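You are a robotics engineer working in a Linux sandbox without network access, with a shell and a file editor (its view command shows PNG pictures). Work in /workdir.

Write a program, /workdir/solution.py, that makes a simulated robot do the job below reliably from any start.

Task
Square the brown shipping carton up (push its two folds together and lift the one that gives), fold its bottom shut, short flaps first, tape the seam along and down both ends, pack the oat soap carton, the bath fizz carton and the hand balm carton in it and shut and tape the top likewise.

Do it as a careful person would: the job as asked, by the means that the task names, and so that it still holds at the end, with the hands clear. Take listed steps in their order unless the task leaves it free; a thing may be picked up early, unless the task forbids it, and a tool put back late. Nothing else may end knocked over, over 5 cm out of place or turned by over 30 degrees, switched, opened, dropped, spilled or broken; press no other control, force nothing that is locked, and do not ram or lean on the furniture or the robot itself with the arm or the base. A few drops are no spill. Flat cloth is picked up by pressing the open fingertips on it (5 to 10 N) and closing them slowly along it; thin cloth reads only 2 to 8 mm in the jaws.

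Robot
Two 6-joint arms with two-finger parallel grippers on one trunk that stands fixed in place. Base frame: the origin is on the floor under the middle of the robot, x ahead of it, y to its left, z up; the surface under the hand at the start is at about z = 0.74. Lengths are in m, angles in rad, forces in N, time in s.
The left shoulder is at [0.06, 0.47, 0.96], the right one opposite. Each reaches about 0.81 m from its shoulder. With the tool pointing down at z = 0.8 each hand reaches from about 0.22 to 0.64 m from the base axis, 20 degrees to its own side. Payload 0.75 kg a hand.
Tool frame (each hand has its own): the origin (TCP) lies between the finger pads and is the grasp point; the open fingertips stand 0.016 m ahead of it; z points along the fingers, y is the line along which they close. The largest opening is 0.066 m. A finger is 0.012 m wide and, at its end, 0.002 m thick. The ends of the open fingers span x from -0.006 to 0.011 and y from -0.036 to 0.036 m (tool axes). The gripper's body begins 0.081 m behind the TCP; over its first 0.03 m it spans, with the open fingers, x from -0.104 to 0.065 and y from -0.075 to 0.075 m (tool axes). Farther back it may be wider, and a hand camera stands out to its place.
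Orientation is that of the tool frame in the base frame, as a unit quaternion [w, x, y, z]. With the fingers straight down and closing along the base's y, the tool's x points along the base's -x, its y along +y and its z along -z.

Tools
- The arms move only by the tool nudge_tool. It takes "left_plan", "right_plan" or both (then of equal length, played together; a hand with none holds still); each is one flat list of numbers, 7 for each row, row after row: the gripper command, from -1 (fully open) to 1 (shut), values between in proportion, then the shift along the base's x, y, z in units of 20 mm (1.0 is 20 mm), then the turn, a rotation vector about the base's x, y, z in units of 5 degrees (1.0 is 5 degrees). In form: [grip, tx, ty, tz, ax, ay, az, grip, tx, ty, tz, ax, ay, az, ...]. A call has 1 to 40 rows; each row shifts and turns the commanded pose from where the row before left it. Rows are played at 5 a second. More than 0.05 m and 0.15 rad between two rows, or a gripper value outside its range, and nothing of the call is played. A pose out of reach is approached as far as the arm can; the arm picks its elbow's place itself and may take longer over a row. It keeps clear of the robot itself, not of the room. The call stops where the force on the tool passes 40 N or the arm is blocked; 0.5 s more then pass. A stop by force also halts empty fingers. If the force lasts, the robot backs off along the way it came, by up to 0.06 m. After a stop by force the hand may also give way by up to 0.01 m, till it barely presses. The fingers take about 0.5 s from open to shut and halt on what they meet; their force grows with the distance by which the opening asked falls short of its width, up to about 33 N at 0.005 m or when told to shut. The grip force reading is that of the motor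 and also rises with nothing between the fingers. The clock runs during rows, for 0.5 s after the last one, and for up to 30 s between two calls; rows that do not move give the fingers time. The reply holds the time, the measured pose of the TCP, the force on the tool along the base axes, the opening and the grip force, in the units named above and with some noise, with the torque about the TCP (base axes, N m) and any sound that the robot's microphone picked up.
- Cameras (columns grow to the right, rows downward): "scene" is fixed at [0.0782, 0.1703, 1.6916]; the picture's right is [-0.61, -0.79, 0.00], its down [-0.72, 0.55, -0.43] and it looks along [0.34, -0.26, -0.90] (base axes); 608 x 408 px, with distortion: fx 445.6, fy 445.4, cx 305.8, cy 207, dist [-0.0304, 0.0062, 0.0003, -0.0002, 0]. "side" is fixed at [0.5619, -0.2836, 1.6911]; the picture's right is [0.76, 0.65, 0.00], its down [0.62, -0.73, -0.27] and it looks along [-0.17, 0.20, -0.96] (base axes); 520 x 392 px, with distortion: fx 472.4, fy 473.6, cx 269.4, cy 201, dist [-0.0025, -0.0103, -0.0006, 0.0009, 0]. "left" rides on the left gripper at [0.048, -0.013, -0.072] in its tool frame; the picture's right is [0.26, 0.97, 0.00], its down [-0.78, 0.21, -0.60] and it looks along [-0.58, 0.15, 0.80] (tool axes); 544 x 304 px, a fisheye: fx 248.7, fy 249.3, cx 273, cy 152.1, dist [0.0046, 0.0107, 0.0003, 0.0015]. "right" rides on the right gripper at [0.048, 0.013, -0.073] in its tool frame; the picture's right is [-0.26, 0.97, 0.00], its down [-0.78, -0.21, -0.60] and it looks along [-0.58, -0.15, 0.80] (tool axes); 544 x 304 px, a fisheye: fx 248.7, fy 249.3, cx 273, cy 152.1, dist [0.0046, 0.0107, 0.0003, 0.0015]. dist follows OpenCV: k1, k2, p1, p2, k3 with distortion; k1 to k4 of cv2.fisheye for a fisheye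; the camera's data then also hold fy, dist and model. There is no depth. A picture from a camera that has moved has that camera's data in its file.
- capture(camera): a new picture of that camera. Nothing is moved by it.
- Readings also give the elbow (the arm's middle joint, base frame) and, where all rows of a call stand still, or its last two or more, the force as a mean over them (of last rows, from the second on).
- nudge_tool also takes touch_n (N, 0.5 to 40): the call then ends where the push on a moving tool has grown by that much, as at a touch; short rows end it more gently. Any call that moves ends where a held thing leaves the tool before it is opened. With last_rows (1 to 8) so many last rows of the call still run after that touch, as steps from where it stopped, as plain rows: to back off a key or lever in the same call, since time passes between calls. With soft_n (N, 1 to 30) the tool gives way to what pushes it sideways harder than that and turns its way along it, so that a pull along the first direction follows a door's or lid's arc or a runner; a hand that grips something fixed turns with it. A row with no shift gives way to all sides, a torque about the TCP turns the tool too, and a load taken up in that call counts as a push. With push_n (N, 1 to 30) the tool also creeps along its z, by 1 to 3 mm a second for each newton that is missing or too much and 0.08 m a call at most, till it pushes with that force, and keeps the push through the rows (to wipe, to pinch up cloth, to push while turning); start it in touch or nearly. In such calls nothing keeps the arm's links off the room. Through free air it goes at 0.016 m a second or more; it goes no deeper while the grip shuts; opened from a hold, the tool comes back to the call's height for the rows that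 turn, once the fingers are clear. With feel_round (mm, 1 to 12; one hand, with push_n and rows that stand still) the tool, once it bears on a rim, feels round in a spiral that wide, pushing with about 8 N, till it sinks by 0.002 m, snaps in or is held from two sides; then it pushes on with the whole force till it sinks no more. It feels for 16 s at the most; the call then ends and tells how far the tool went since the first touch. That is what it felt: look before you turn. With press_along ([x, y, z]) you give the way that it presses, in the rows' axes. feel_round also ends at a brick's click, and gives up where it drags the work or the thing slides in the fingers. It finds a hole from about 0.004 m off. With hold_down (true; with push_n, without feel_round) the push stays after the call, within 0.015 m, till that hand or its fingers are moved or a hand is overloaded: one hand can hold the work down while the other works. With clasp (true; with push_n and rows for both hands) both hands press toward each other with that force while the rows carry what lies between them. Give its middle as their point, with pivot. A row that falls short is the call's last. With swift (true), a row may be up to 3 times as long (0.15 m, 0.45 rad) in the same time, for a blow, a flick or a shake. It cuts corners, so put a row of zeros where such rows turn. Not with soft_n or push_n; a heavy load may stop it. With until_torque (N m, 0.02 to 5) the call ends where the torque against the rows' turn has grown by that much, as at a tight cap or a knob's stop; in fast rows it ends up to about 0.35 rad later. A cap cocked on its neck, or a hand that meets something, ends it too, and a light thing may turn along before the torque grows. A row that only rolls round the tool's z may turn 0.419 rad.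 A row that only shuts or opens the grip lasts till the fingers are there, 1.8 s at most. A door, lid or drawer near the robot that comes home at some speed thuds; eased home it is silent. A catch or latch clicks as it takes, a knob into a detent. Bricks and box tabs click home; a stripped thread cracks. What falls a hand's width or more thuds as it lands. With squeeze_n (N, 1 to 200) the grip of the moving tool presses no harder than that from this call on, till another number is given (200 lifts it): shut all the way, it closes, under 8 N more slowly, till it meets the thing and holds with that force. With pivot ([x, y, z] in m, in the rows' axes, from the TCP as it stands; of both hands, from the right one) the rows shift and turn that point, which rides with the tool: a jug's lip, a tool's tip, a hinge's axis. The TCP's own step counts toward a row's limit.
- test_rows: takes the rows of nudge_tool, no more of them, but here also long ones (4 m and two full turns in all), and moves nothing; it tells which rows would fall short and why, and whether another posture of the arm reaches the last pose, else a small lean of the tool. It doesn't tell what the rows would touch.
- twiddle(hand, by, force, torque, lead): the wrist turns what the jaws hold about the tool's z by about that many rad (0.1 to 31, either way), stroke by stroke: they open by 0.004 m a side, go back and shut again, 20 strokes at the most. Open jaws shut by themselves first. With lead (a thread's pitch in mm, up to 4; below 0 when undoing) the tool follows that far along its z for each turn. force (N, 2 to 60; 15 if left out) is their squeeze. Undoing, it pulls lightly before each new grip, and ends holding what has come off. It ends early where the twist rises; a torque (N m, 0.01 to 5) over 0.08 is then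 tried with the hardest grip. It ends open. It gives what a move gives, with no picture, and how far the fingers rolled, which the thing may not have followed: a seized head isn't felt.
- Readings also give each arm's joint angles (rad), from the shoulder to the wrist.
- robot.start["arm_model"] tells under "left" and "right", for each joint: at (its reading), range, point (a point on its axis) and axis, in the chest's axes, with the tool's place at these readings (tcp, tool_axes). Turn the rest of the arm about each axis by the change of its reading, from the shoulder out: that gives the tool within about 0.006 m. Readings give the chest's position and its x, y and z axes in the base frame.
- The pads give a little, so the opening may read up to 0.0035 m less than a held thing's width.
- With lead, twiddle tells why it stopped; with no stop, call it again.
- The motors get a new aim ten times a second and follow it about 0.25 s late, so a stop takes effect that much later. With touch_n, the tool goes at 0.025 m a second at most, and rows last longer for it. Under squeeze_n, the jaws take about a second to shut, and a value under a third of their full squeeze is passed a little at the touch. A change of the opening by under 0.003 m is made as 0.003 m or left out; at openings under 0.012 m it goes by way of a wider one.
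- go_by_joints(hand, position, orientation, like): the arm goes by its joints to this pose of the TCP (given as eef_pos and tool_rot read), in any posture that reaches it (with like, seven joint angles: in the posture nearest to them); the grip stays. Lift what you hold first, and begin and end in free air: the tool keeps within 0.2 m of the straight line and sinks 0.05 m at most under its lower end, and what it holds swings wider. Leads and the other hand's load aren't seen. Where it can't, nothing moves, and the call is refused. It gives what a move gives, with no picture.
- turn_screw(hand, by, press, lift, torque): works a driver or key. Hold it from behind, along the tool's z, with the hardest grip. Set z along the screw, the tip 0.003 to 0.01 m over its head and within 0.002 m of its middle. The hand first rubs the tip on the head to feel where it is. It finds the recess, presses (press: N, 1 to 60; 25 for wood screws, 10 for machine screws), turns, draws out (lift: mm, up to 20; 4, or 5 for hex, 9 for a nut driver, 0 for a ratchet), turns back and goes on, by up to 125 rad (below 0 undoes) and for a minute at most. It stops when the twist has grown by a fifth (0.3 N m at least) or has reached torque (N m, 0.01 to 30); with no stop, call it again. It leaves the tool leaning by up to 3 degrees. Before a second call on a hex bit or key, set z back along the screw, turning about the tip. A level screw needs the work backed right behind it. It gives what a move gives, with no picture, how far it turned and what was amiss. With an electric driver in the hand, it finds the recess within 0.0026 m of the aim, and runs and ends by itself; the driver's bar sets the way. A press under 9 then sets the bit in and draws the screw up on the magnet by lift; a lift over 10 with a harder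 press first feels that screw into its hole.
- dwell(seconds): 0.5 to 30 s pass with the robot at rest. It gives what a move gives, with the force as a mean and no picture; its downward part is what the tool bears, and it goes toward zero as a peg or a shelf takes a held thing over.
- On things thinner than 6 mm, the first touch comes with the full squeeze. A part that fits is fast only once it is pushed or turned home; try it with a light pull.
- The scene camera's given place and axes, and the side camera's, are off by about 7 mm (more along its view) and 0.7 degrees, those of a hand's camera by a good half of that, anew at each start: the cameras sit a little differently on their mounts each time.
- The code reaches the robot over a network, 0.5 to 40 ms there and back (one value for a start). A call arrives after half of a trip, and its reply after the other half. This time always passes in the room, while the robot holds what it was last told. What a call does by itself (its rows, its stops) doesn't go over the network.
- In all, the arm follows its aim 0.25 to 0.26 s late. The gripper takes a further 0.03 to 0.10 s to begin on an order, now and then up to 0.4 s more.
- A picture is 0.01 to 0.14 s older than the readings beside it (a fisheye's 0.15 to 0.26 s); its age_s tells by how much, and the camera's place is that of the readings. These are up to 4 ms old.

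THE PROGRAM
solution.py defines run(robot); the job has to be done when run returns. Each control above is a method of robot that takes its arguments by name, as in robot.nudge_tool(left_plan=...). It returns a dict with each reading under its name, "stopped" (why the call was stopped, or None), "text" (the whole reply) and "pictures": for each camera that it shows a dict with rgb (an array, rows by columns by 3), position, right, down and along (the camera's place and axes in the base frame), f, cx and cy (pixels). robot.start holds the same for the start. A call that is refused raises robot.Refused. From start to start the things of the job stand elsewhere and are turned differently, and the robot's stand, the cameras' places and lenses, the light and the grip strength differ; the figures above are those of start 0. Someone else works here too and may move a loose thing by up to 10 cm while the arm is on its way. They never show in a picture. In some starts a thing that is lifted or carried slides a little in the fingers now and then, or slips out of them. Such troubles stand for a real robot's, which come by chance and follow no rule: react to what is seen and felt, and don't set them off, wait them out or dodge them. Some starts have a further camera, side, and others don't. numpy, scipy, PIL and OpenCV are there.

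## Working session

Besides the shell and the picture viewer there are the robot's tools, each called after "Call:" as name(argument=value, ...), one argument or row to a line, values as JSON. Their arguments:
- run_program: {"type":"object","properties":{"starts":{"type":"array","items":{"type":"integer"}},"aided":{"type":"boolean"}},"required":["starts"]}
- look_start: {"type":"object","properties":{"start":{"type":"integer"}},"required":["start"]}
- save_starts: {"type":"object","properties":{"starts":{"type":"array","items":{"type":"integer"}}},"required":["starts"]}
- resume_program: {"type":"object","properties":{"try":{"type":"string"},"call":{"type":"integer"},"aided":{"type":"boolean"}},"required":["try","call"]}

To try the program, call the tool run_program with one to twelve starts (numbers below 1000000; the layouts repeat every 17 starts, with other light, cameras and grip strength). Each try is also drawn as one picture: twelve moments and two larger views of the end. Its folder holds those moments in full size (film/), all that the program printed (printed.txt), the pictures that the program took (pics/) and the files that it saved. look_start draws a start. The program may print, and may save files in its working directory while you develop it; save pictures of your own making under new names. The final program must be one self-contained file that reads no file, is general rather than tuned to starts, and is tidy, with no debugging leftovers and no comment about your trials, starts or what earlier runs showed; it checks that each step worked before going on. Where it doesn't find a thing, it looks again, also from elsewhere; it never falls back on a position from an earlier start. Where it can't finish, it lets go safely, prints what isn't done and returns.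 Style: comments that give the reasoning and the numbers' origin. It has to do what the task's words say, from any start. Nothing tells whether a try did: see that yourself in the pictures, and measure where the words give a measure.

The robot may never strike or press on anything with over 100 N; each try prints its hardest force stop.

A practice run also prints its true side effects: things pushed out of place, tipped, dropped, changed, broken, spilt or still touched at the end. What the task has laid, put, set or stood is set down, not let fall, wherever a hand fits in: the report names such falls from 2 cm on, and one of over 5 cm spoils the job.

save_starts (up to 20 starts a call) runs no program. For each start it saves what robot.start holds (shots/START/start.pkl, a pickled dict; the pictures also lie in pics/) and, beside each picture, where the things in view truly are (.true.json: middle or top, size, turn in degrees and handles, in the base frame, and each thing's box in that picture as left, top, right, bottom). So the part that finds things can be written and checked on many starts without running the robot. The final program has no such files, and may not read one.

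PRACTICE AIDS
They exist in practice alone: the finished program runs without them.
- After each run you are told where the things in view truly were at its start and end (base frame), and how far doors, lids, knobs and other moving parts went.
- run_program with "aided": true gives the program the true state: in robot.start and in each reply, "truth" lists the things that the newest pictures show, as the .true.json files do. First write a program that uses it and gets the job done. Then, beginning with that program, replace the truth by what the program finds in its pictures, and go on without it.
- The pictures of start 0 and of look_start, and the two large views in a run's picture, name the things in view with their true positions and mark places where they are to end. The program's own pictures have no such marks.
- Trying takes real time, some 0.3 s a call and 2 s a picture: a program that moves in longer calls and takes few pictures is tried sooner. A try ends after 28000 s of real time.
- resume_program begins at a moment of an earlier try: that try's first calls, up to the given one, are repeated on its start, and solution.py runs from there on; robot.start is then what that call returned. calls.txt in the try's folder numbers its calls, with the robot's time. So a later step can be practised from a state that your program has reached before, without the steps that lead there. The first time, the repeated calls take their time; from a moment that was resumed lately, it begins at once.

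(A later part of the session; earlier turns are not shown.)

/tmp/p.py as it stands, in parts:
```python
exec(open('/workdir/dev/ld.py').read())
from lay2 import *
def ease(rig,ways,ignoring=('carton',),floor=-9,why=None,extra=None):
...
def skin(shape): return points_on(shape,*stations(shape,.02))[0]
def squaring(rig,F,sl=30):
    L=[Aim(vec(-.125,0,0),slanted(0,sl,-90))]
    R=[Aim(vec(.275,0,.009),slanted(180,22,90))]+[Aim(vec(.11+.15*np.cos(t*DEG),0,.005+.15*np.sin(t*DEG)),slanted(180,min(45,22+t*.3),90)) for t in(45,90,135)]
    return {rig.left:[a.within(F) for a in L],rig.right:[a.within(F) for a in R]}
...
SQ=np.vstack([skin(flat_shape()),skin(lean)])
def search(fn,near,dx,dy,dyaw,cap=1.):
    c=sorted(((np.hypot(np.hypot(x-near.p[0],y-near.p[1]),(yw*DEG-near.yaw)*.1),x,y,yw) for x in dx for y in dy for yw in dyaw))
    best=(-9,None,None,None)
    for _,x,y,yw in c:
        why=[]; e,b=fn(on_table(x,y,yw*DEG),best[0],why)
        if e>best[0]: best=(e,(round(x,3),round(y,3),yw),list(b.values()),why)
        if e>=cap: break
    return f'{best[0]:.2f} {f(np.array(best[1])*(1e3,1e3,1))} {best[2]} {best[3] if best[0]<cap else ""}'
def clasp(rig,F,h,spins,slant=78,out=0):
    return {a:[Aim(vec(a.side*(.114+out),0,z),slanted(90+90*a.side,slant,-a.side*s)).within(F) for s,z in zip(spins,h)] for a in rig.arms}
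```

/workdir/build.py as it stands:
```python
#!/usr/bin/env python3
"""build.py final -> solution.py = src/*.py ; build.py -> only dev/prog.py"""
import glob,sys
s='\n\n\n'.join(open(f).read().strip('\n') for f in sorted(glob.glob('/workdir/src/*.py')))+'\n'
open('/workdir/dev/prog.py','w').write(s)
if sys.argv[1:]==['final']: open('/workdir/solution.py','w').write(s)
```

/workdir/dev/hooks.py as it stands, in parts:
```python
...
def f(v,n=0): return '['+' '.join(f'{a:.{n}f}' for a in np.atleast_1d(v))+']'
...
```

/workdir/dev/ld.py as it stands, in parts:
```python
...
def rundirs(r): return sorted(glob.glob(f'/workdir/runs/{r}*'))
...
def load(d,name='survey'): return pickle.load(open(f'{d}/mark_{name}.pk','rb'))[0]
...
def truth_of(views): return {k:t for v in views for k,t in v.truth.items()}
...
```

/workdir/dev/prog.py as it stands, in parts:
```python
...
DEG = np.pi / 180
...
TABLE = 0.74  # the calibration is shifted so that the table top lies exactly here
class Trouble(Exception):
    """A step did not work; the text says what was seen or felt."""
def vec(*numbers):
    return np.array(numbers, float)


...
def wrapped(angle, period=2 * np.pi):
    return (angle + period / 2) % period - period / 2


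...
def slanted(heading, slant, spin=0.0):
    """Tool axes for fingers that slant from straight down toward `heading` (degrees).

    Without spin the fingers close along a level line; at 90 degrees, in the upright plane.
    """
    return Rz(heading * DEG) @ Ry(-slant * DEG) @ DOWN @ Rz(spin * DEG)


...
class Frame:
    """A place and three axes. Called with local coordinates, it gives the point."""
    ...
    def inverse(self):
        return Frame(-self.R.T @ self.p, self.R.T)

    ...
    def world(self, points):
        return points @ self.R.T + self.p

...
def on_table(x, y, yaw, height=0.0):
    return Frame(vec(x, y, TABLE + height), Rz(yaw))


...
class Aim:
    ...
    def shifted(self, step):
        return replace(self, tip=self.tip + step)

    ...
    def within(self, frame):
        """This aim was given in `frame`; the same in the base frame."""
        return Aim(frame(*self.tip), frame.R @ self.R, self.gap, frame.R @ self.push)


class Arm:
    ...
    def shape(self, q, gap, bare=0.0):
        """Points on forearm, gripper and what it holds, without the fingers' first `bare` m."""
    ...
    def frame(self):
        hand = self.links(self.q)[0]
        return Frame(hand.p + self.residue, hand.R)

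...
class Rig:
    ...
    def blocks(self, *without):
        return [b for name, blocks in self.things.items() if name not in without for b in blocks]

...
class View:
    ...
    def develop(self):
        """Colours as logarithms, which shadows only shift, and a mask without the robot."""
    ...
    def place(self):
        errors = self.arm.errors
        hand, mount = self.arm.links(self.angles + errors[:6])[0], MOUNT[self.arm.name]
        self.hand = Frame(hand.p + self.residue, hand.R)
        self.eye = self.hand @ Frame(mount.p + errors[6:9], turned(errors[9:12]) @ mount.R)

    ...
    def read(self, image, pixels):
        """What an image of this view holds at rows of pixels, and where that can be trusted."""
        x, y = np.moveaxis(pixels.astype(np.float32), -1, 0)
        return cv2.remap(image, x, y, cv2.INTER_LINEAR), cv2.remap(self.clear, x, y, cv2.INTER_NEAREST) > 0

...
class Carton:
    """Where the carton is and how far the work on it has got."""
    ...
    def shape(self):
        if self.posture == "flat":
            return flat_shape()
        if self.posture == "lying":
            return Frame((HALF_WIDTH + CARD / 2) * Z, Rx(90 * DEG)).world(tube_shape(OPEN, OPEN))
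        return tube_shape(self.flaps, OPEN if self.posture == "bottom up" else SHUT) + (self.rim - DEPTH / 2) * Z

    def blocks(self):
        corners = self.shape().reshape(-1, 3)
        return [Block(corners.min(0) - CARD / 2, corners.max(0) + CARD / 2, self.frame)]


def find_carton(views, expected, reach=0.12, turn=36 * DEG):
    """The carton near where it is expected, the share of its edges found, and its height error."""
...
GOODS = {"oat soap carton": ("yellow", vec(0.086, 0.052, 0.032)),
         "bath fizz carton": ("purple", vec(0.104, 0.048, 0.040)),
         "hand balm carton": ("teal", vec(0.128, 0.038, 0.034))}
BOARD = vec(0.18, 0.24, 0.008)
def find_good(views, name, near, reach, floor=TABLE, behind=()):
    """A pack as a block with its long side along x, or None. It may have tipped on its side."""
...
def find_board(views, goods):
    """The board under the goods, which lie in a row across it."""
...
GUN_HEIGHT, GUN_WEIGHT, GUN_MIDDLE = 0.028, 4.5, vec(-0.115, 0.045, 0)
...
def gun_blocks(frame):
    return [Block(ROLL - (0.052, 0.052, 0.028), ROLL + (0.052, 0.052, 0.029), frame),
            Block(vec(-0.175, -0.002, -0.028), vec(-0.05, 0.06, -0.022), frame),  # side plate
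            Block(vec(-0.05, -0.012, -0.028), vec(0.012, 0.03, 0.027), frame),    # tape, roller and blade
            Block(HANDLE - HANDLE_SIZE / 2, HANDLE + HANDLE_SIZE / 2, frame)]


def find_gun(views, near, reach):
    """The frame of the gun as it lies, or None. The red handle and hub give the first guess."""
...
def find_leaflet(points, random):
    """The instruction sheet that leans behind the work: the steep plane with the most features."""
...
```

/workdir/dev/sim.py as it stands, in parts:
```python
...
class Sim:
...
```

Call:
run_program(
  starts=[8,10,13,14,16],
  aided=true,
)

```text
start 8: the program ran to its end; ended at 67 s after 67 calls; force stops 0; side effects: none; picture: runs/044_start8/film.png
truly, at the start (base frame, m): brown shipping carton middle [0.401, -0.083, 0.742], turned -76.0 degrees; oat soap carton middle [0.41, 0.243, 0.764], turned -52.0 degrees; brown shipping carton inside top [0.358, -0.094, 0.818], turned -76.0 degrees; bath fizz carton middle [0.484, 0.281, 0.768], turned -52.0 degrees; hand balm carton middle [0.545, 0.334, 0.765], turned -52.0 degrees; green work board middle [0.48, 0.284, 0.744], turned -52.0 degrees; brown shipping carton left bottom flap middle [0.31, -0.069, 0.748], turned to 0.0 degrees (shut 90.0, open 0.0); brown shipping carton front bottom flap middle [0.315, -0.104, 0.742], turned to 0.0 degrees (shut 90.0, open 0.0); brown shipping carton left wall middle [0.392, -0.049, 0.748], turned to 2.0 degrees (shut 90.0, open 0.0); brown shipping carton left top flap middle [0.475, -0.028, 0.748], turned to 0.0 degrees (shut 90.0, open 0.0); brown shipping carton back bottom flap middle [0.351, -0.25, 0.751], turned to 0.0 degrees (shut 90.0, open 0.0); brown shipping carton front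 top flap middle [0.487, -0.062, 0.742], turned to 0.0 degrees (shut 90.0, open 0.0); brown shipping carton back wall middle [0.437, -0.228, 0.751], turned to 178.0 degrees (shut 90.0, open 0.0); brown shipping carton right bottom flap middle [0.363, -0.283, 0.744], turned to -0.0 degrees (shut 90.0, open 0.0); brown shipping carton right wall middle [0.446, -0.263, 0.744], turned to 2.0 degrees (shut 90.0, open 0.0); brown shipping carton back top flap middle [0.523, -0.207, 0.751], turned to 0.0 degrees (shut 90.0, open 0.0)
truly, at the end (base frame, m): oat soap carton middle [0.41, 0.243, 0.764], turned -52.0 degrees; brown shipping carton inside top [0.358, -0.094, 0.818], turned -76.0 degrees; bath fizz carton middle [0.484, 0.281, 0.768], turned -52.0 degrees; hand balm carton middle [0.545, 0.334, 0.765], turned -52.0 degrees; red tape gun middle [0.464, -0.5, 0.769], turned 25.0 degrees; brown shipping carton right bottom flap middle [0.363, -0.283, 0.744], turned to -0.0 degrees (shut 90.0, open 0.0); brown shipping carton back bottom flap middle [0.351, -0.25, 0.751], turned to 0.0 degrees (shut 90.0, open 0.0); green work board middle [0.48, 0.284, 0.744], turned -52.0 degrees; brown shipping carton right wall middle [0.446, -0.263, 0.744], turned to 2.0 degrees (shut 90.0, open 0.0); brown shipping carton back wall middle [0.437, -0.228, 0.751], turned to 178.0 degrees (shut 90.0, open 0.0); brown shipping carton left wall middle [0.392, -0.049, 0.748], turned to 2.0 degrees (shut 90.0, open 0.0); brown shipping carton left top flap middle [0.475, -0.028, 0.748], turned to 0.0 degrees (shut 90.0, open 0.0); brown shipping carton left bottom flap middle [0.31, -0.069, 0.748], turned to 0.0 degrees (shut 90.0, open 0.0); brown shipping carton right top flap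 middle [0.528, -0.242, 0.744], turned to -0.0 degrees (shut 90.0, open 0.0); brown shipping carton front top flap middle [0.487, -0.062, 0.742], turned to 0.0 degrees (shut 90.0, open 0.0); brown shipping carton front bottom flap middle [0.315, -0.104, 0.742], turned to 0.0 degrees (shut 90.0, open 0.0)
truly, parts that move: brown shipping carton left bottom flap turns from 90 (shut) to 0 (open) degrees: 0 at the start, 0 to 0 on the way, 0 at the end; brown shipping carton front bottom flap turns from 90 (shut) to 0 (open) degrees: 0 at the start, 0 to 0 on the way, 0 at the end; brown shipping carton left wall turns from 90 (shut) to 0 (open) degrees: 2 at the start, 2 to 2 on the way, 2 at the end; brown shipping carton left top flap turns from 90 (shut) to 0 (open) degrees: 0 at the start, 0 to 0 on the way, 0 at the end; brown shipping carton back bottom flap turns from 90 (shut) to 0 (open) degrees: 0 at the start, 0 to 0 on the way, 0 at the end; brown shipping carton front top flap turns from 90 (shut) to 0 (open) degrees: 0 at the start, 0 to 0 on the way, 0 at the end; brown shipping carton back wall turns from 90 (shut) to 0 (open) degrees: 178 at the start, 178 to 178 on the way, 178 at the end; brown shipping carton right bottom flap turns from 90 (shut) to 0 (open) degrees: -0 at the start, -0 to -0 on the way, -0 at the end

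start 10: the program ran to its end; ended at 68 s after 68 calls; force stops 0; side effects: none; picture: runs/044_start10/film.png
truly, at the start (base frame, m): oat soap carton middle [0.345, 0.274, 0.764], turned -126.0 degrees; brown shipping carton inside top [0.396, -0.111, 0.819], turned -95.0 degrees; bath fizz carton middle [0.402, 0.214, 0.768], turned -126.0 degrees; hand balm carton middle [0.47, 0.171, 0.765], turned -126.0 degrees; brown shipping carton left bottom flap middle [0.359, -0.073, 0.748], turned to 0.0 degrees (shut 90.0, open 0.0); brown shipping carton front bottom flap middle [0.352, -0.108, 0.742], turned to -0.0 degrees (shut 90.0, open 0.0); brown shipping carton left wall middle [0.444, -0.08, 0.748], turned to 2.0 degrees (shut 90.0, open 0.0); brown shipping carton back bottom flap middle [0.339, -0.257, 0.751], turned to 0.0 degrees (shut 90.0, open 0.0); brown shipping carton back wall middle [0.428, -0.265, 0.751], turned to 178.0 degrees (shut 90.0, open 0.0); brown shipping carton left top flap middle [0.528, -0.087, 0.748], turned to 0.0 degrees (shut 90.0, open 0.0); brown shipping carton front top flap middle [0.529, -0.123, 0.742], turned to -0.0 degrees (shut 90.0, open 0.0); green work board middle [0.403, 0.219, 0.744], turned -126.0 degrees; brown shipping carton back top flap middle [0.516, -0.272, 0.751], turned to 0.0 degrees (shut 90.0, open 0.0); carton leaflet middle [0.72, -0.123, 0.873], turned -75.0 degrees
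truly, at the end (base frame, m): brown shipping carton middle [0.441, -0.115, 0.742], turned -95.0 degrees; oat soap carton middle [0.345, 0.274, 0.764], turned -126.0 degrees; brown shipping carton inside top [0.396, -0.111, 0.819], turned -95.0 degrees; bath fizz carton middle [0.402, 0.214, 0.768], turned -126.0 degrees; hand balm carton middle [0.47, 0.171, 0.765], turned -126.0 degrees; brown shipping carton right bottom flap middle [0.34, -0.292, 0.744], turned to -0.0 degrees (shut 90.0, open 0.0); green work board middle [0.403, 0.219, 0.744], turned -126.0 degrees; brown shipping carton back bottom flap middle [0.339, -0.257, 0.751], turned to 0.0 degrees (shut 90.0, open 0.0); brown shipping carton right wall middle [0.425, -0.3, 0.744], turned to 2.0 degrees (shut 90.0, open 0.0); brown shipping carton back wall middle [0.428, -0.265, 0.751], turned to 178.0 degrees (shut 90.0, open 0.0); red tape gun middle [0.499, -0.574, 0.769], turned 20.0 degrees; brown shipping carton left bottom flap middle [0.359, -0.073, 0.748], turned to 0.0 degrees (shut 90.0, open 0.0); brown shipping carton back top flap middle [0.516, -0.272, 0.751], turned to 0.0 degrees (shut 90.0, open 0.0); brown shipping carton left wall middle [0.444, -0.08, 0.748], turned to 2.0 degrees (shut 90.0, open 0.0); brown shipping carton front bottom flap middle [0.352, -0.108, 0.742], turned to -0.0 degrees (shut 90.0, open 0.0)
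truly, parts that move: brown shipping carton left bottom flap turns from 90 (shut) to 0 (open) degrees: 0 at the start, 0 to 0 on the way, 0 at the end; brown shipping carton front bottom flap turns from 90 (shut) to 0 (open) degrees: -0 at the start, -0 to -0 on the way, -0 at the end; brown shipping carton left wall turns from 90 (shut) to 0 (open) degrees: 2 at the start, 2 to 2 on the way, 2 at the end; brown shipping carton back bottom flap turns from 90 (shut) to 0 (open) degrees: 0 at the start, 0 to 0 on the way, 0 at the end; brown shipping carton back wall turns from 90 (shut) to 0 (open) degrees: 178 at the start, 178 to 178 on the way, 178 at the end; brown shipping carton left top flap turns from 90 (shut) to 0 (open) degrees: 0 at the start, 0 to 0 on the way, 0 at the end; brown shipping carton front top flap turns from 90 (shut) to 0 (open) degrees: -0 at the start, -0 to -0 on the way, -0 at the end; brown shipping carton back top flap turns from 90 (shut) to 0 (open) degrees: 0 at the start, 0 to 0 on the way, 0 at the end

start 13: the program ran to its end; ended at 69 s after 68 calls; force stops 0; side effects: none; picture: runs/044_start13/film.png
truly, at the start (base frame, m): oat soap carton middle [0.352, 0.143, 0.764], turned -63.0 degrees; brown shipping carton inside top [0.427, -0.095, 0.818], turned -104.0 degrees; bath fizz carton middle [0.432, 0.166, 0.768], turned -63.0 degrees; hand balm carton middle [0.501, 0.207, 0.765], turned -63.0 degrees; brown shipping carton back bottom flap middle [0.347, -0.229, 0.751], turned to 0.0 degrees (shut 90.0, open 0.0); brown shipping carton front bottom flap middle [0.384, -0.084, 0.742], turned to 0.0 degrees (shut 90.0, open 0.0); brown shipping carton back wall middle [0.433, -0.251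, 0.751], turned to 178.0 degrees (shut 90.0, open 0.0); brown shipping carton left bottom flap middle [0.397, -0.051, 0.748], turned to 0.0 degrees (shut 90.0, open 0.0); brown shipping carton left wall middle [0.479, -0.072, 0.748], turned to 2.0 degrees (shut 90.0, open 0.0); green work board middle [0.427, 0.17, 0.744], turned -63.0 degrees; brown shipping carton back top flap middle [0.519, -0.273, 0.751], turned to 0.0 degrees (shut 90.0, open 0.0); brown shipping carton front top flap middle [0.556, -0.128, 0.742], turned to 0.0 degrees (shut 90.0, open 0.0); brown shipping carton left top flap middle [0.561, -0.093, 0.748], turned to 0.0 degrees (shut 90.0, open 0.0)
truly, at the end (base frame, m): oat soap carton middle [0.352, 0.143, 0.764], turned -63.0 degrees; brown shipping carton inside top [0.427, -0.095, 0.818], turned -104.0 degrees; bath fizz carton middle [0.432, 0.166, 0.768], turned -63.0 degrees; hand balm carton middle [0.501, 0.207, 0.765], turned -63.0 degrees; red tape gun middle [0.453, -0.524, 0.769], turned -6.0 degrees; green work board middle [0.427, 0.17, 0.744], turned -63.0 degrees; brown shipping carton right bottom flap middle [0.342, -0.264, 0.744], turned to -0.0 degrees (shut 90.0, open 0.0); brown shipping carton back bottom flap middle [0.347, -0.229, 0.751], turned to 0.0 degrees (shut 90.0, open 0.0); brown shipping carton back wall middle [0.433, -0.251, 0.751], turned to 178.0 degrees (shut 90.0, open 0.0); brown shipping carton left bottom flap middle [0.397, -0.051, 0.748], turned to 0.0 degrees (shut 90.0, open 0.0); brown shipping carton back top flap middle [0.519, -0.273, 0.751], turned to 0.0 degrees (shut 90.0, open 0.0); brown shipping carton front bottom flap middle [0.384, -0.084, 0.742], turned to 0.0 degrees (shut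 90.0, open 0.0); brown shipping carton left wall middle [0.479, -0.072, 0.748], turned to 2.0 degrees (shut 90.0, open 0.0)
truly, parts that move: brown shipping carton back bottom flap turns from 90 (shut) to 0 (open) degrees: 0 at the start, 0 to 0 on the way, 0 at the end; brown shipping carton front bottom flap turns from 90 (shut) to 0 (open) degrees: 0 at the start, 0 to 0 on the way, 0 at the end; brown shipping carton back wall turns from 90 (shut) to 0 (open) degrees: 178 at the start, 178 to 178 on the way, 178 at the end; brown shipping carton left bottom flap turns from 90 (shut) to 0 (open) degrees: 0 at the start, 0 to 0 on the way, 0 at the end; brown shipping carton left wall turns from 90 (shut) to 0 (open) degrees: 2 at the start, 2 to 2 on the way, 2 at the end; brown shipping carton back top flap turns from 90 (shut) to 0 (open) degrees: 0 at the start, 0 to 0 on the way, 0 at the end; brown shipping carton front top flap turns from 90 (shut) to 0 (open) degrees: 0 at the start, 0 to 0 on the way, 0 at the end; brown shipping carton left top flap turns from 90 (shut) to 0 (open) degrees: 0 at the start, 0 to 0 on the way, 0 at the end

start 14: the program ran to its end; ended at 66 s after 67 calls; force stops 0; side effects: none; picture: runs/044_start14/film.png
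truly, at the start (base frame, m): brown shipping carton middle [0.431, -0.242, 0.742], turned -113.0 degrees; oat soap carton middle [0.467, 0.181, 0.764], turned 133.0 degrees; brown shipping carton inside top [0.39, -0.225, 0.818], turned -113.0 degrees; bath fizz carton middle [0.397, 0.136, 0.768], turned 133.0 degrees; hand balm carton middle [0.342, 0.077, 0.765], turned 133.0 degrees; green work board middle [0.402, 0.133, 0.744], turned 133.0 degrees; brown shipping carton back wall middle [0.373, -0.38, 0.751], turned to 178.0 degrees (shut 90.0, open 0.0); brown shipping carton back bottom flap middle [0.291, -0.346, 0.751], turned to 0.0 degrees (shut 90.0, open 0.0); brown shipping carton back top flap middle [0.455, -0.414, 0.751], turned to 0.0 degrees (shut 90.0, open 0.0); brown shipping carton left wall middle [0.445, -0.209, 0.748], turned to 2.0 degrees (shut 90.0, open 0.0); brown shipping carton right bottom flap middle [0.282, -0.38, 0.744], turned to -0.0 degrees (shut 90.0, open 0.0); brown shipping carton front bottom flap middle [0.349, -0.207, 0.742], turned to 0.0 degrees (shut 90.0, open 0.0); brown shipping carton front top flap middle [0.513, -0.276, 0.742], turned to 0.0 degrees (shut 90.0, open 0.0); brown shipping carton left bottom flap middle [0.367, -0.177, 0.748], turned to 0.0 degrees (shut 90.0, open 0.0); brown shipping carton left top flap middle [0.523, -0.242, 0.748], turned to 0.0 degrees (shut 90.0, open 0.0); red tape gun middle [0.474, -0.603, 0.769], turned 26.0 degrees
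truly, at the end (base frame, m): brown shipping carton middle [0.431, -0.242, 0.742], turned -113.0 degrees; oat soap carton middle [0.467, 0.181, 0.764], turned 133.0 degrees; brown shipping carton inside top [0.39, -0.225, 0.818], turned -113.0 degrees; bath fizz carton middle [0.397, 0.136, 0.768], turned 133.0 degrees; hand balm carton middle [0.342, 0.077, 0.765], turned 133.0 degrees; brown shipping carton right bottom flap middle [0.282, -0.38, 0.744], turned to -0.0 degrees (shut 90.0, open 0.0); brown shipping carton back wall middle [0.373, -0.38, 0.751], turned to 178.0 degrees (shut 90.0, open 0.0); brown shipping carton back bottom flap middle [0.291, -0.346, 0.751], turned to 0.0 degrees (shut 90.0, open 0.0); brown shipping carton back top flap middle [0.455, -0.414, 0.751], turned to 0.0 degrees (shut 90.0, open 0.0); green work board middle [0.402, 0.133, 0.744], turned 133.0 degrees; red tape gun middle [0.474, -0.603, 0.769], turned 26.0 degrees; brown shipping carton front bottom flap middle [0.349, -0.207, 0.742], turned to 0.0 degrees (shut 90.0, open 0.0); brown shipping carton left wall middle [0.445, -0.209, 0.748], turned to 2.0 degrees (shut 90.0, open 0.0); brown shipping carton left bottom flap middle [0.367, -0.177, 0.748], turned to 0.0 degrees (shut 90.0, open 0.0); brown shipping carton front top flap middle [0.513, -0.276, 0.742], turned to 0.0 degrees (shut 90.0, open 0.0); brown shipping carton left top flap middle [0.523, -0.242, 0.748], turned to 0.0 degrees (shut 90.0, open 0.0)
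truly, parts that move: brown shipping carton back wall turns from 90 (shut) to 0 (open) degrees: 178 at the start, 178 to 178 on the way, 178 at the end; brown shipping carton back bottom flap turns from 90 (shut) to 0 (open) degrees: 0 at the start, 0 to 0 on the way, 0 at the end; brown shipping carton back top flap turns from 90 (shut) to 0 (open) degrees: 0 at the start, 0 to 0 on the way, 0 at the end; brown shipping carton left wall turns from 90 (shut) to 0 (open) degrees: 2 at the start, 2 to 2 on the way, 2 at the end; brown shipping carton right bottom flap turns from 90 (shut) to 0 (open) degrees: -0 at the start, -0 to -0 on the way, -0 at the end; brown shipping carton front bottom flap turns from 90 (shut) to 0 (open) degrees: 0 at the start, 0 to 0 on the way, 0 at the end; brown shipping carton front top flap turns from 90 (shut) to 0 (open) degrees: 0 at the start, 0 to 0 on the way, 0 at the end; brown shipping carton left bottom flap turns from 90 (shut) to 0 (open) degrees: 0 at the start, 0 to 0 on the way, 0 at the end

start 16: the program ran to its end; ended at 66 s after 67 calls; force stops 0; side effects: none; picture: runs/044_start16/film.png
truly, at the start (base frame, m): brown shipping carton middle [0.347, -0.189, 0.742], turned -97.0 degrees; oat soap carton middle [0.523, 0.086, 0.764], turned 82.0 degrees; brown shipping carton inside top [0.303, -0.184, 0.818], turned -97.0 degrees; bath fizz carton middle [0.444, 0.112, 0.768], turned 82.0 degrees; hand balm carton middle [0.364, 0.119, 0.765], turned 82.0 degrees; brown shipping carton left wall middle [0.351, -0.155, 0.748], turned to 2.0 degrees (shut 90.0, open 0.0); brown shipping carton left top flap middle [0.436, -0.165, 0.748], turned to 0.0 degrees (shut 90.0, open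 0.0); brown shipping carton back wall middle [0.329, -0.338, 0.751], turned to 178.0 degrees (shut 90.0, open 0.0); brown shipping carton front top flap middle [0.435, -0.2, 0.742], turned to 0.0 degrees (shut 90.0, open 0.0); brown shipping carton left bottom flap middle [0.267, -0.144, 0.748], turned to 0.0 degrees (shut 90.0, open 0.0); brown shipping carton front bottom flap middle [0.259, -0.178, 0.742], turned to 0.0 degrees (shut 90.0, open 0.0); brown shipping carton back top flap middle [0.417, -0.349, 0.751], turned to 0.0 degrees (shut 90.0, open 0.0); brown shipping carton back bottom flap middle [0.24, -0.327, 0.751], turned to 0.0 degrees (shut 90.0, open 0.0); green work board middle [0.445, 0.107, 0.744], turned 82.0 degrees; carton leaflet middle [0.641, -0.271, 0.873], turned -98.0 degrees
truly, at the end (base frame, m): oat soap carton middle [0.523, 0.086, 0.764], turned 82.0 degrees; brown shipping carton inside top [0.303, -0.184, 0.818], turned -97.0 degrees; bath fizz carton middle [0.444, 0.112, 0.768], turned 82.0 degrees; hand balm carton middle [0.364, 0.119, 0.765], turned 82.0 degrees; brown shipping carton back wall middle [0.329, -0.338, 0.751], turned to 178.0 degrees (shut 90.0, open 0.0); brown shipping carton back bottom flap middle [0.24, -0.327, 0.751], turned to 0.0 degrees (shut 90.0, open 0.0); brown shipping carton back top flap middle [0.417, -0.349, 0.751], turned to 0.0 degrees (shut 90.0, open 0.0); green work board middle [0.445, 0.107, 0.744], turned 82.0 degrees; red tape gun middle [0.469, -0.585, 0.769], turned -3.0 degrees; brown shipping carton front bottom flap middle [0.259, -0.178, 0.742], turned to 0.0 degrees (shut 90.0, open 0.0); brown shipping carton front top flap middle [0.435, -0.2, 0.742], turned to 0.0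 degrees (shut 90.0, open 0.0); brown shipping carton left wall middle [0.351, -0.155, 0.748], turned to 2.0 degrees (shut 90.0, open 0.0); brown shipping carton left bottom flap middle [0.267, -0.144, 0.748], turned to 0.0 degrees (shut 90.0, open 0.0); brown shipping carton left top flap middle [0.436, -0.165, 0.748], turned to 0.0 degrees (shut 90.0, open 0.0); carton leaflet middle [0.641, -0.271, 0.873], turned -98.0 degrees
truly, parts that move: brown shipping carton left wall turns from 90 (shut) to 0 (open) degrees: 2 at the start, 2 to 2 on the way, 2 at the end; brown shipping carton left top flap turns from 90 (shut) to 0 (open) degrees: 0 at the start, 0 to 0 on the way, 0 at the end; brown shipping carton back wall turns from 90 (shut) to 0 (open) degrees: 178 at the start, 178 to 178 on the way, 178 at the end; brown shipping carton front top flap turns from 90 (shut) to 0 (open) degrees: 0 at the start, 0 to 0 on the way, 0 at the end; brown shipping carton left bottom flap turns from 90 (shut) to 0 (open) degrees: 0 at the start, 0 to 0 on the way, 0 at the end; brown shipping carton front bottom flap turns from 90 (shut) to 0 (open) degrees: 0 at the start, 0 to 0 on the way, 0 at the end; brown shipping carton back top flap turns from 90 (shut) to 0 (open) degrees: 0 at the start, 0 to 0 on the way, 0 at the end; brown shipping carton back bottom flap turns from 90 (shut) to 0 (open) degrees: 0 at the start, 0 to 0 on the way, 0 at the end
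```

```bash
cd /workdir && cat > src/55_cell.py <<'E'
# ======================================================================================
# Taking stock, and choosing where to work
# ======================================================================================

class Cell(Rig):
    """The rig, together with what it knows of the things."""

    def __init__(self, robot):
        super().__init__(robot)
        self.carton = self.gun = None

    def note_carton(self, carton):
        self.carton, self.things["carton"] = carton, carton.blocks()

    def note_gun(self, frame):
        self.gun, self.things["gun"] = frame, gun_blocks(frame)


def identify(cell, views, points):
    """Find every thing in the calibrated views, and level the calibration on their heights."""
    carton, found, height = find_carton(views, Carton(on_table(0.4, -0.15, -90 * DEG)), 0.22, 66 * DEG)
    goods = {name: find_good(views, name, vec(0.45, 0.1), 0.4, TABLE + BOARD[2]) for name in GOODS}
    gun = find_gun(views, vec(0.45, -0.5), 0.4)
    missing = [name for name, thing in {"flat carton": found > 0.3, "tape gun": gun, **goods}.items() if not thing]
    if missing:
        raise Trouble("cannot find the " + " and the ".join(missing))
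    level = np.mean([height, gun.p[2] - TABLE - GUN_HEIGHT]
                    + [good.frame.p[2] - good.half[2] - TABLE - BOARD[2] for good in goods.values()])
    for arm in cell.arms:
        arm.errors[14] -= level
        arm.aim = arm.aim.shifted(-level * Z)
    for view in views:
        view.place()
    cell.note_carton(carton)
    cell.note_gun(on_table(*gun.p[:2], gun.yaw, GUN_HEIGHT))
    cell.things.update({name: [good] for name, good in goods.items()})
    cell.things["board"] = [find_board(views, goods.values())]
    cell.things["leaflet"] = [find_leaflet(points - level * Z, cell.random)]
E
./build.py; cat > /tmp/a.py <<'E'
exec(open('/workdir/dev/ld.py').read())
from sim import Sim
DB={}
for d in rundirs('042')+rundirs('043')+rundirs('044'):
    rig,views,P=load(d); n=int(d.split('start')[-1]); T=truth_of(views)
    for v in views: v.develop()
    rig.__class__=Cell; del rig.things['unknown']; z0=rig.left.errors[14]
    identify(rig,views,P); DB[n]=(rig.things,rig.carton,rig.gun)
    e=lambda F,t,per=360:f(np.r_[(F.p[:2]-t['centre'][:2])*1e3,wrapped(F.yaw/DEG-t['yaw'],per)])
    print(n,f'{(z0-rig.left.errors[14])*1e3:.1f}',e(rig.carton.frame,T['C']),e(rig.gun@Frame(vec(-.1448,.0503,0),np.eye(3)),T['red tape gun']),[e(rig.things[k][0].frame,T[k],180) for k in GOODS])
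    if d.find('044')>0: mark_=pickle.dump((rig,dict(S,n=views[-1].n)),open(d+'/mark_stock.pk','wb'))
pickle.dump(DB,open('/workdir/dev/layouts.pk','wb'))
E
python3 /tmp/a.py
cat > dev/lay2.py <<'E'
import pickle
from prog import *
from sim import Sim
DB=pickle.load(open('/workdir/dev/layouts.pk','rb'))
def setup(i):
    cell=Cell(Sim()); things,cell.carton,cell.gun=DB[i]; cell.things=dict(things); return cell
E
cat > /tmp/a.py <<'E'
exec(open('/tmp/p.py').read())
for i in range(17):
    rig=setup(i); C=rig.carton.frame; t0=time.time()
    fn=lambda F,fl,why:ease(rig,squaring(rig,F),floor=fl,why=why,extra=F.world(SQ),ignoring=('carton','table','board'))
    why=[]; e,b=fn(C,-9,why)
    s=search(fn,C,np.arange(.33,.48,.02),np.arange(-.26,-.02,.02),range(-120,-55,10))
    xs,ys,yw=np.arange(.31,.46,.02),np.arange(-.28,-.06,.02),range(-110,-55,10)
    up=search(lambda F,fl,why:ease(rig,clasp(rig,F,(.077,.18,.18,.18,.146),(0,0,-45,-90,-90),out=.015),floor=fl,why=why),C,xs,ys,yw)
    ov=search(lambda F,fl,why:ease(rig,clasp(rig,F,(.0885,.135,.135,.135,.135,.135,.0885),(-90,-90,-45,0,45,90,90),out=.015),floor=fl,why=why),on_table(.35,-.16,-70*DEG),xs,ys,yw)
    print(i,f(np.r_[C.p[:2]*1e3,C.yaw/DEG]),f'{e:.1f}',why,'| sq',s,'| up',up,'| over',ov,f'{time.time()-t0:.0f}s')
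E
python3 /tmp/a.py
```

```text
0 1.6 [3 3 1] [2 5 -0] ['[1 4 0]', '[1 3 0]', '[1 3 -0]']
4 -1.5 [-3 -1 -0] [-4 -2 0] ['[-4 2 0]', '[-3 3 0]', '[-4 2 -0]']
1 -2.3 [9 2 0] [8 3 0] ['[7 2 0]', '[9 3 0]', '[9 3 -0]']
11 -1.4 [-3 1 0] [-4 3 -0] ['[-2 1 1]', '[-4 2 0]', '[-3 2 1]']
12 3.3 [1 2 1] [1 6 0] ['[0 3 1]', '[-1 4 1]', '[-1 5 1]']
15 -1.1 [-2 -1 1] [-6 1 -1] ['[-2 1 0]', '[-2 0 -1]', '[-2 1 -0]']
2 1.9 [6 2 0] [4 4 0] ['[4 4 0]', '[4 4 1]', '[4 4 1]']
3 -0.9 [0 1 0] [-2 3 0] ['[-3 1 0]', '[-2 0 0]', '[-1 1 0]']
5 -0.2 [-3 -6 0] [-10 -7 -1] ['[-0 -5 0]', '[1 -4 -0]', '[0 -4 -1]']
6 -0.3 [-3 -0 1] [-6 3 1] ['[-3 1 0]', '[-4 0 0]', '[-3 1 -0]']
7 0.1 [2 1 -0] [-4 2 -1] ['[0 -0 -1]', '[2 0 -1]', '[1 1 -1]']
9 0.3 [4 4 0] [4 6 0] ['[0 3 1]', '[1 3 0]', '[1 2 1]']
10 -0.9 [-3 -4 0] [-7 -2 -1] ['[1 -2 1]', '[1 -2 0]', '[1 -3 -0]']
13 0.4 [-2 -6 -1] [-9 -4 -1] ['[2 -3 -1]', '[0 -4 -1]', '[1 -6 -1]']
14 2.5 [-2 -2 0] [-7 -3 -1] ['[1 -2 -0]', '[1 -1 0]', '[1 -2 -0]']
16 -3.0 [4 0 1] [3 0 2] ['[3 1 -0]', '[4 2 -0]', '[3 2 0]']
8 0.1 [1 5 1] [2 4 -0] ['[-1 6 0]', '[-1 7 0]', '[-2 7 1]']
0 [378 -53 -85] -0.2 ['l0-bath '] | sq 1.06 [350 -100 -90] [1, 1]  | up 1.22 [370 -80 -70] [-1, 1]  | over 1.50 [350 -160 -90] [-1, -1]  1s
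1 [404 -140 -52] -0.4 ['C-platf'] | sq 1.50 [410 -160 -70] [1, 1]  | up 1.50 [410 -140 -70] [-1, 1]  | over 1.50 [350 -160 -90] [-1, -1]  0s
2 [314 -236 -69] -3.2 ['C-platf'] | sq 0.43 [330 -220 -90] [1, 1] ['l0-oat s'] | up 1.24 [330 -240 -80] [-1, 1]  | over 1.35 [350 -100 -90] [-1, -1]  2s
3 [438 -174 -111] -1.2 ['lroom'] | sq 1.04 [430 -180 -90] [1, 1]  | up 1.00 [410 -180 -100] [1, -1]  | over 1.50 [350 -160 -90] [-1, -1]  0s
4 [489 -208 -84] -0.6 ['lroom'] | sq 1.27 [450 -200 -70] [1, 1]  | up 1.50 [450 -200 -80] [1, 1]  | over 1.50 [350 -200 -90] [-1, -1]  0s
5 [496 -200 -85] -0.8 ['lroom'] | sq 1.13 [430 -220 -70] [1, 1]  | up 1.12 [450 -200 -70] [-1, 1]  | over 1.27 [330 -200 -90] [-1, -1]  1s
6 [359 -246 -78] 0.5 ['C-platf'] | sq 1.18 [370 -240 -80] [1, 1]  | up 1.42 [350 -240 -80] [-1, 1]  | over 1.45 [410 -100 -100] [-1, -1]  1s
7 [455 -163 -102] -0.6 ['lroom'] | sq 1.50 [370 -200 -90] [1, 1]  | up 1.50 [450 -200 -80] [1, 1]  | over 1.35 [350 -200 -90] [-1, -1]  1s
8 [402 -78 -75] 0.9 ['r0-gun'] | sq 1.17 [390 -80 -90] [1, 1]  | up 1.50 [410 -80 -80] [-1, 1]  | over 1.50 [350 -160 -90] [-1, -1]  0s
9 [434 -185 -95] 0.0 ['r0-gun'] | sq 1.31 [410 -140 -100] [1, 1]  | up 1.01 [430 -200 -90] [1, 1]  | over 1.35 [410 -160 -100] [-1, -1]  1s
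10 [438 -119 -95] 0.5 ['l0-hand '] | sq 1.20 [410 -120 -80] [1, 1]  | up 1.50 [430 -120 -80] [-1, 1]  | over 1.50 [350 -160 -90] [-1, -1]  0s
11 [441 -160 -120] -1.2 ['lroom'] | sq 0.98 [330 -220 -90] [1, 1] ['C-gun'] | up 1.02 [450 -220 -80] [1, 1]  | over 1.34 [350 -240 -90] [-1, -1]  3s
12 [454 -172 -101] -0.7 ['lroom'] | sq 1.46 [370 -220 -80] [1, 1]  | up 1.34 [430 -180 -70] [-1, 1]  | over 1.35 [330 -160 -90] [-1, -1]  1s
13 [468 -112 -105] 0.2 ['lroom'] | sq 1.31 [390 -160 -100] [1, 1]  | up 1.13 [450 -160 -80] [1, 1]  | over 1.50 [350 -200 -90] [-1, -1]  1s
14 [429 -244 -113] -1.2 ['lroom'] | sq 1.03 [350 -240 -90] [1, 1]  | up 1.09 [390 -260 -90] [1, 1]  | over 1.03 [350 -260 -90] [-1, -1]  2s
15 [341 -115 -116] -4.3 ['C-platf'] | sq 1.50 [350 -140 -90] [1, 1]  | up 1.35 [350 -140 -100] [1, -1]  | over 1.50 [350 -160 -90] [-1, -1]  0s
16 [351 -189 -96] 0.7 ['l0-hand '] | sq 1.25 [350 -200 -90] [1, 1]  | up 1.46 [350 -180 -80] [-1, -1]  | over 1.02 [350 -220 -90] [-1, -1]  1s
```

```bash
cd /workdir && cat >> /tmp/p.py <<'E'
a=51.5*DEG; Rg=np.array([[np.cos(a),0,np.sin(a)],[0,-1,0],[np.sin(a),0,-np.cos(a)]])
GRIP=Frame(-Rg@vec(-.188,.0308,-.019),Rg)
GUNPTS=np.vstack([b.skin() for b in gun_blocks(GRIP)[1:]]+[GRIP.world(ROLL+z*Z+.054*Rz(np.arange(20)*.314)@X) for z in(-.026,.026)])
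def gun_aim(M,u,z,lean):
    h=M@Frame(vec(u,0,z),Ry((90-lean)*DEG)@Rx(90*DEG))@GRIP.inverse(); return Aim(h.p,h.R,.02)
def work(rig,F,rim,fl,why,down=.06):
    M=F@Frame(rim*Z,np.eye(3)); L,R=rig.arms; W=lambda l:[a.within(M) for a in l]; least=1.5; out=[]
    c=Carton(F,'bottom up'); extra=F.world(skin(c.shape()))
    for tag,ways in (('gun',{R:[gun_aim(M,*p) for p in((.145,-.05,0),(.126,.016,0),(0,.016,0),(-.1,.016,0),(-.1,.016,25),(-.1,.016,50),(-.13,-down,50),(-.145,-down,40),(-.145,.03,40))]}),
        ('short',{a:W([Aim(vec(a.side*u,0,z),slanted(90+90*a.side,22,90*a.side),.066) for u,z in((.16,.06),(.1,-.025),(.1,.09))]) for a in rig.arms}),
        ('long',{L:W([Aim(vec(0,.11,.09),slanted(-70,35)),Aim(vec(0,.022,0),slanted(-70,35)),Aim(vec(-.04,0,0),slanted(-35,35),.066),Aim(vec(-.04,0,.04),slanted(-35,35),.066),Aim(vec(-.01,.12,.06),slanted(-70,48),.066),Aim(vec(0,.045,0),slanted(-70,48),.066)]),
                 R:W([Aim(vec(0,-.11,.09),slanted(90,28,180),.066),Aim(vec(0,-.022,0),slanted(90,28,180),.066)])})):
        R.held=GUNPTS if tag=='gun' else None; w=[]
        e,b=ease(rig,ways,('carton','gun') if tag=='gun' else('carton',),fl,w,extra if tag=='gun' else None); R.held=None; out+=list(b.values())
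        if e<least: least=e; why[:]=[tag]+w
        if least<=fl: break
    return least,dict(enumerate(out))
E
cat > /tmp/a.py <<'E'
exec(open('/tmp/p.py').read())
rig=setup(8)
for k in list(rig.things):
    if k not in('table','platform'): del rig.things[k]
for rim in(.177,.1045):
  print('rim',rim)
  for yw in (-15,-25,-35,-45,-55,-65):
    print(yw,search(lambda F,fl,why:work(rig,F,rim,fl,why),on_table(.35,-.145,yw*DEG),np.arange(.31,.46,.01),np.arange(-.24,-.04,.01),[yw],cap=1.4))
for i in range(17):
    rig=setup(i); t0=time.time()
    print(i,*[search(lambda F,fl,why:work(rig,F,rim,fl,why),on_table(.35,-.145,-40*DEG),np.arange(.31,.46,.01),np.arange(-.24,-.04,.01),range(-60,-15,5))+' |' for rim in(.177,.1045)],f'{time.time()-t0:.0f}s')
E
python3 /tmp/a.py
```

```text
rim 0.177
-15 -1.00 [350 -150 -15] [1, 1, 1, 1, 1] ['short', 'lroom']
-25 0.66 [340 -140 -25] [1, 1, 1, 1, 1] ['gun', 'r7-platf']
-35 0.75 [360 -130 -35] [1, 1, 1, 1, 1] ['long', 'lroom']
-45 0.30 [330 -110 -45] [1, 1, 1, 1, 1] ['long', 'lroom']
-55 -1.00 [350 -150 -55] [1, 1, 1, 1, 1] ['gun', 'rroom']
-65 -1.00 [350 -150 -65] [1, 1, 1, 1, 1] ['gun', 'rroom']
rim 0.1045
-15 -1.00 [380 -200 -15] [1, 1, 1, 1, 1] ['short', 'lroom']
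-25 0.44 [380 -160 -25] [1, 1, 1, 1, 1] ['short', 'lroom']
-35 1.29 [390 -110 -35] [1, 1, 1, 1, 1] ['long', 'lroom']
-45 1.24 [370 -80 -45] [1, 1, 1, 1, 1] ['gun', 'rroom']
-55 -1.00 [350 -150 -55] [1, 1, 1, 1, 1] ['long', 'lroom']
-65 -1.00 [350 -150 -65] [1, 1, 1, 1, 1] ['gun', 'rroom']
0 1.20 [350 -140 -30] [1, 1, 1, 1, 1]  | 1.13 [380 -120 -35] [1, 1, 1, 1, 1]  | 5s
1 1.20 [350 -140 -30] [1, 1, 1, 1, 1]  | 1.13 [380 -120 -35] [1, 1, 1, 1, 1]  | 5s
2 0.74 [340 -150 -30] [1, 1, 1, 1, 1] ['gun', 'r7-platf'] | 0.45 [370 -160 -30] [1, 1, 1, 1, 1] ['gun', 'r6-platf'] | 34s
3 1.20 [350 -140 -30] [1, 1, 1, 1, 1]  | 1.13 [380 -120 -35] [1, 1, 1, 1, 1]  | 4s
4 1.20 [350 -140 -30] [1, 1, 1, 1, 1]  | 1.13 [380 -120 -35] [1, 1, 1, 1, 1]  | 4s
5 1.20 [350 -140 -30] [1, 1, 1, 1, 1]  | 0.94 [380 -140 -30] [1, 1, 1, 1, 1] ['gun', 'r6-platf'] | 23s
6 1.20 [350 -140 -30] [1, 1, 1, 1, 1]  | 0.94 [380 -140 -30] [1, 1, 1, 1, 1] ['gun', 'r6-platf'] | 18s
7 1.20 [350 -140 -30] [1, 1, 1, 1, 1]  | 1.13 [380 -120 -35] [1, 1, 1, 1, 1]  | 4s
8 1.20 [350 -140 -30] [1, 1, 1, 1, 1]  | 1.13 [380 -120 -35] [1, 1, 1, 1, 1]  | 4s
9 1.20 [350 -140 -30] [1, 1, 1, 1, 1]  | 1.13 [380 -120 -35] [1, 1, 1, 1, 1]  | 4s
10 1.20 [350 -140 -30] [1, 1, 1, 1, 1]  | 1.13 [380 -120 -35] [1, 1, 1, 1, 1]  | 4s
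11 0.74 [340 -150 -30] [1, 1, 1, 1, 1] ['gun', 'r7-platf'] | 0.74 [390 -140 -30] [1, 1, 1, 1, 1] ['long', 'lroom'] | 42s
12 1.20 [350 -140 -30] [1, 1, 1, 1, 1]  | 1.13 [380 -120 -35] [1, 1, 1, 1, 1]  | 4s
13 1.20 [350 -140 -30] [1, 1, 1, 1, 1]  | 1.13 [380 -120 -35] [1, 1, 1, 1, 1]  | 4s
14 1.20 [350 -140 -30] [1, 1, 1, 1, 1]  | 0.94 [380 -140 -30] [1, 1, 1, 1, 1] ['gun', 'r6-platf'] | 23s
15 1.20 [350 -140 -30] [1, 1, 1, 1, 1]  | 1.12 [360 -100 -45] [1, 1, 1, 1, 1]  | 5s
16 1.20 [350 -140 -30] [1, 1, 1, 1, 1]  | 1.13 [380 -120 -35] [1, 1, 1, 1, 1]  | 4s
```

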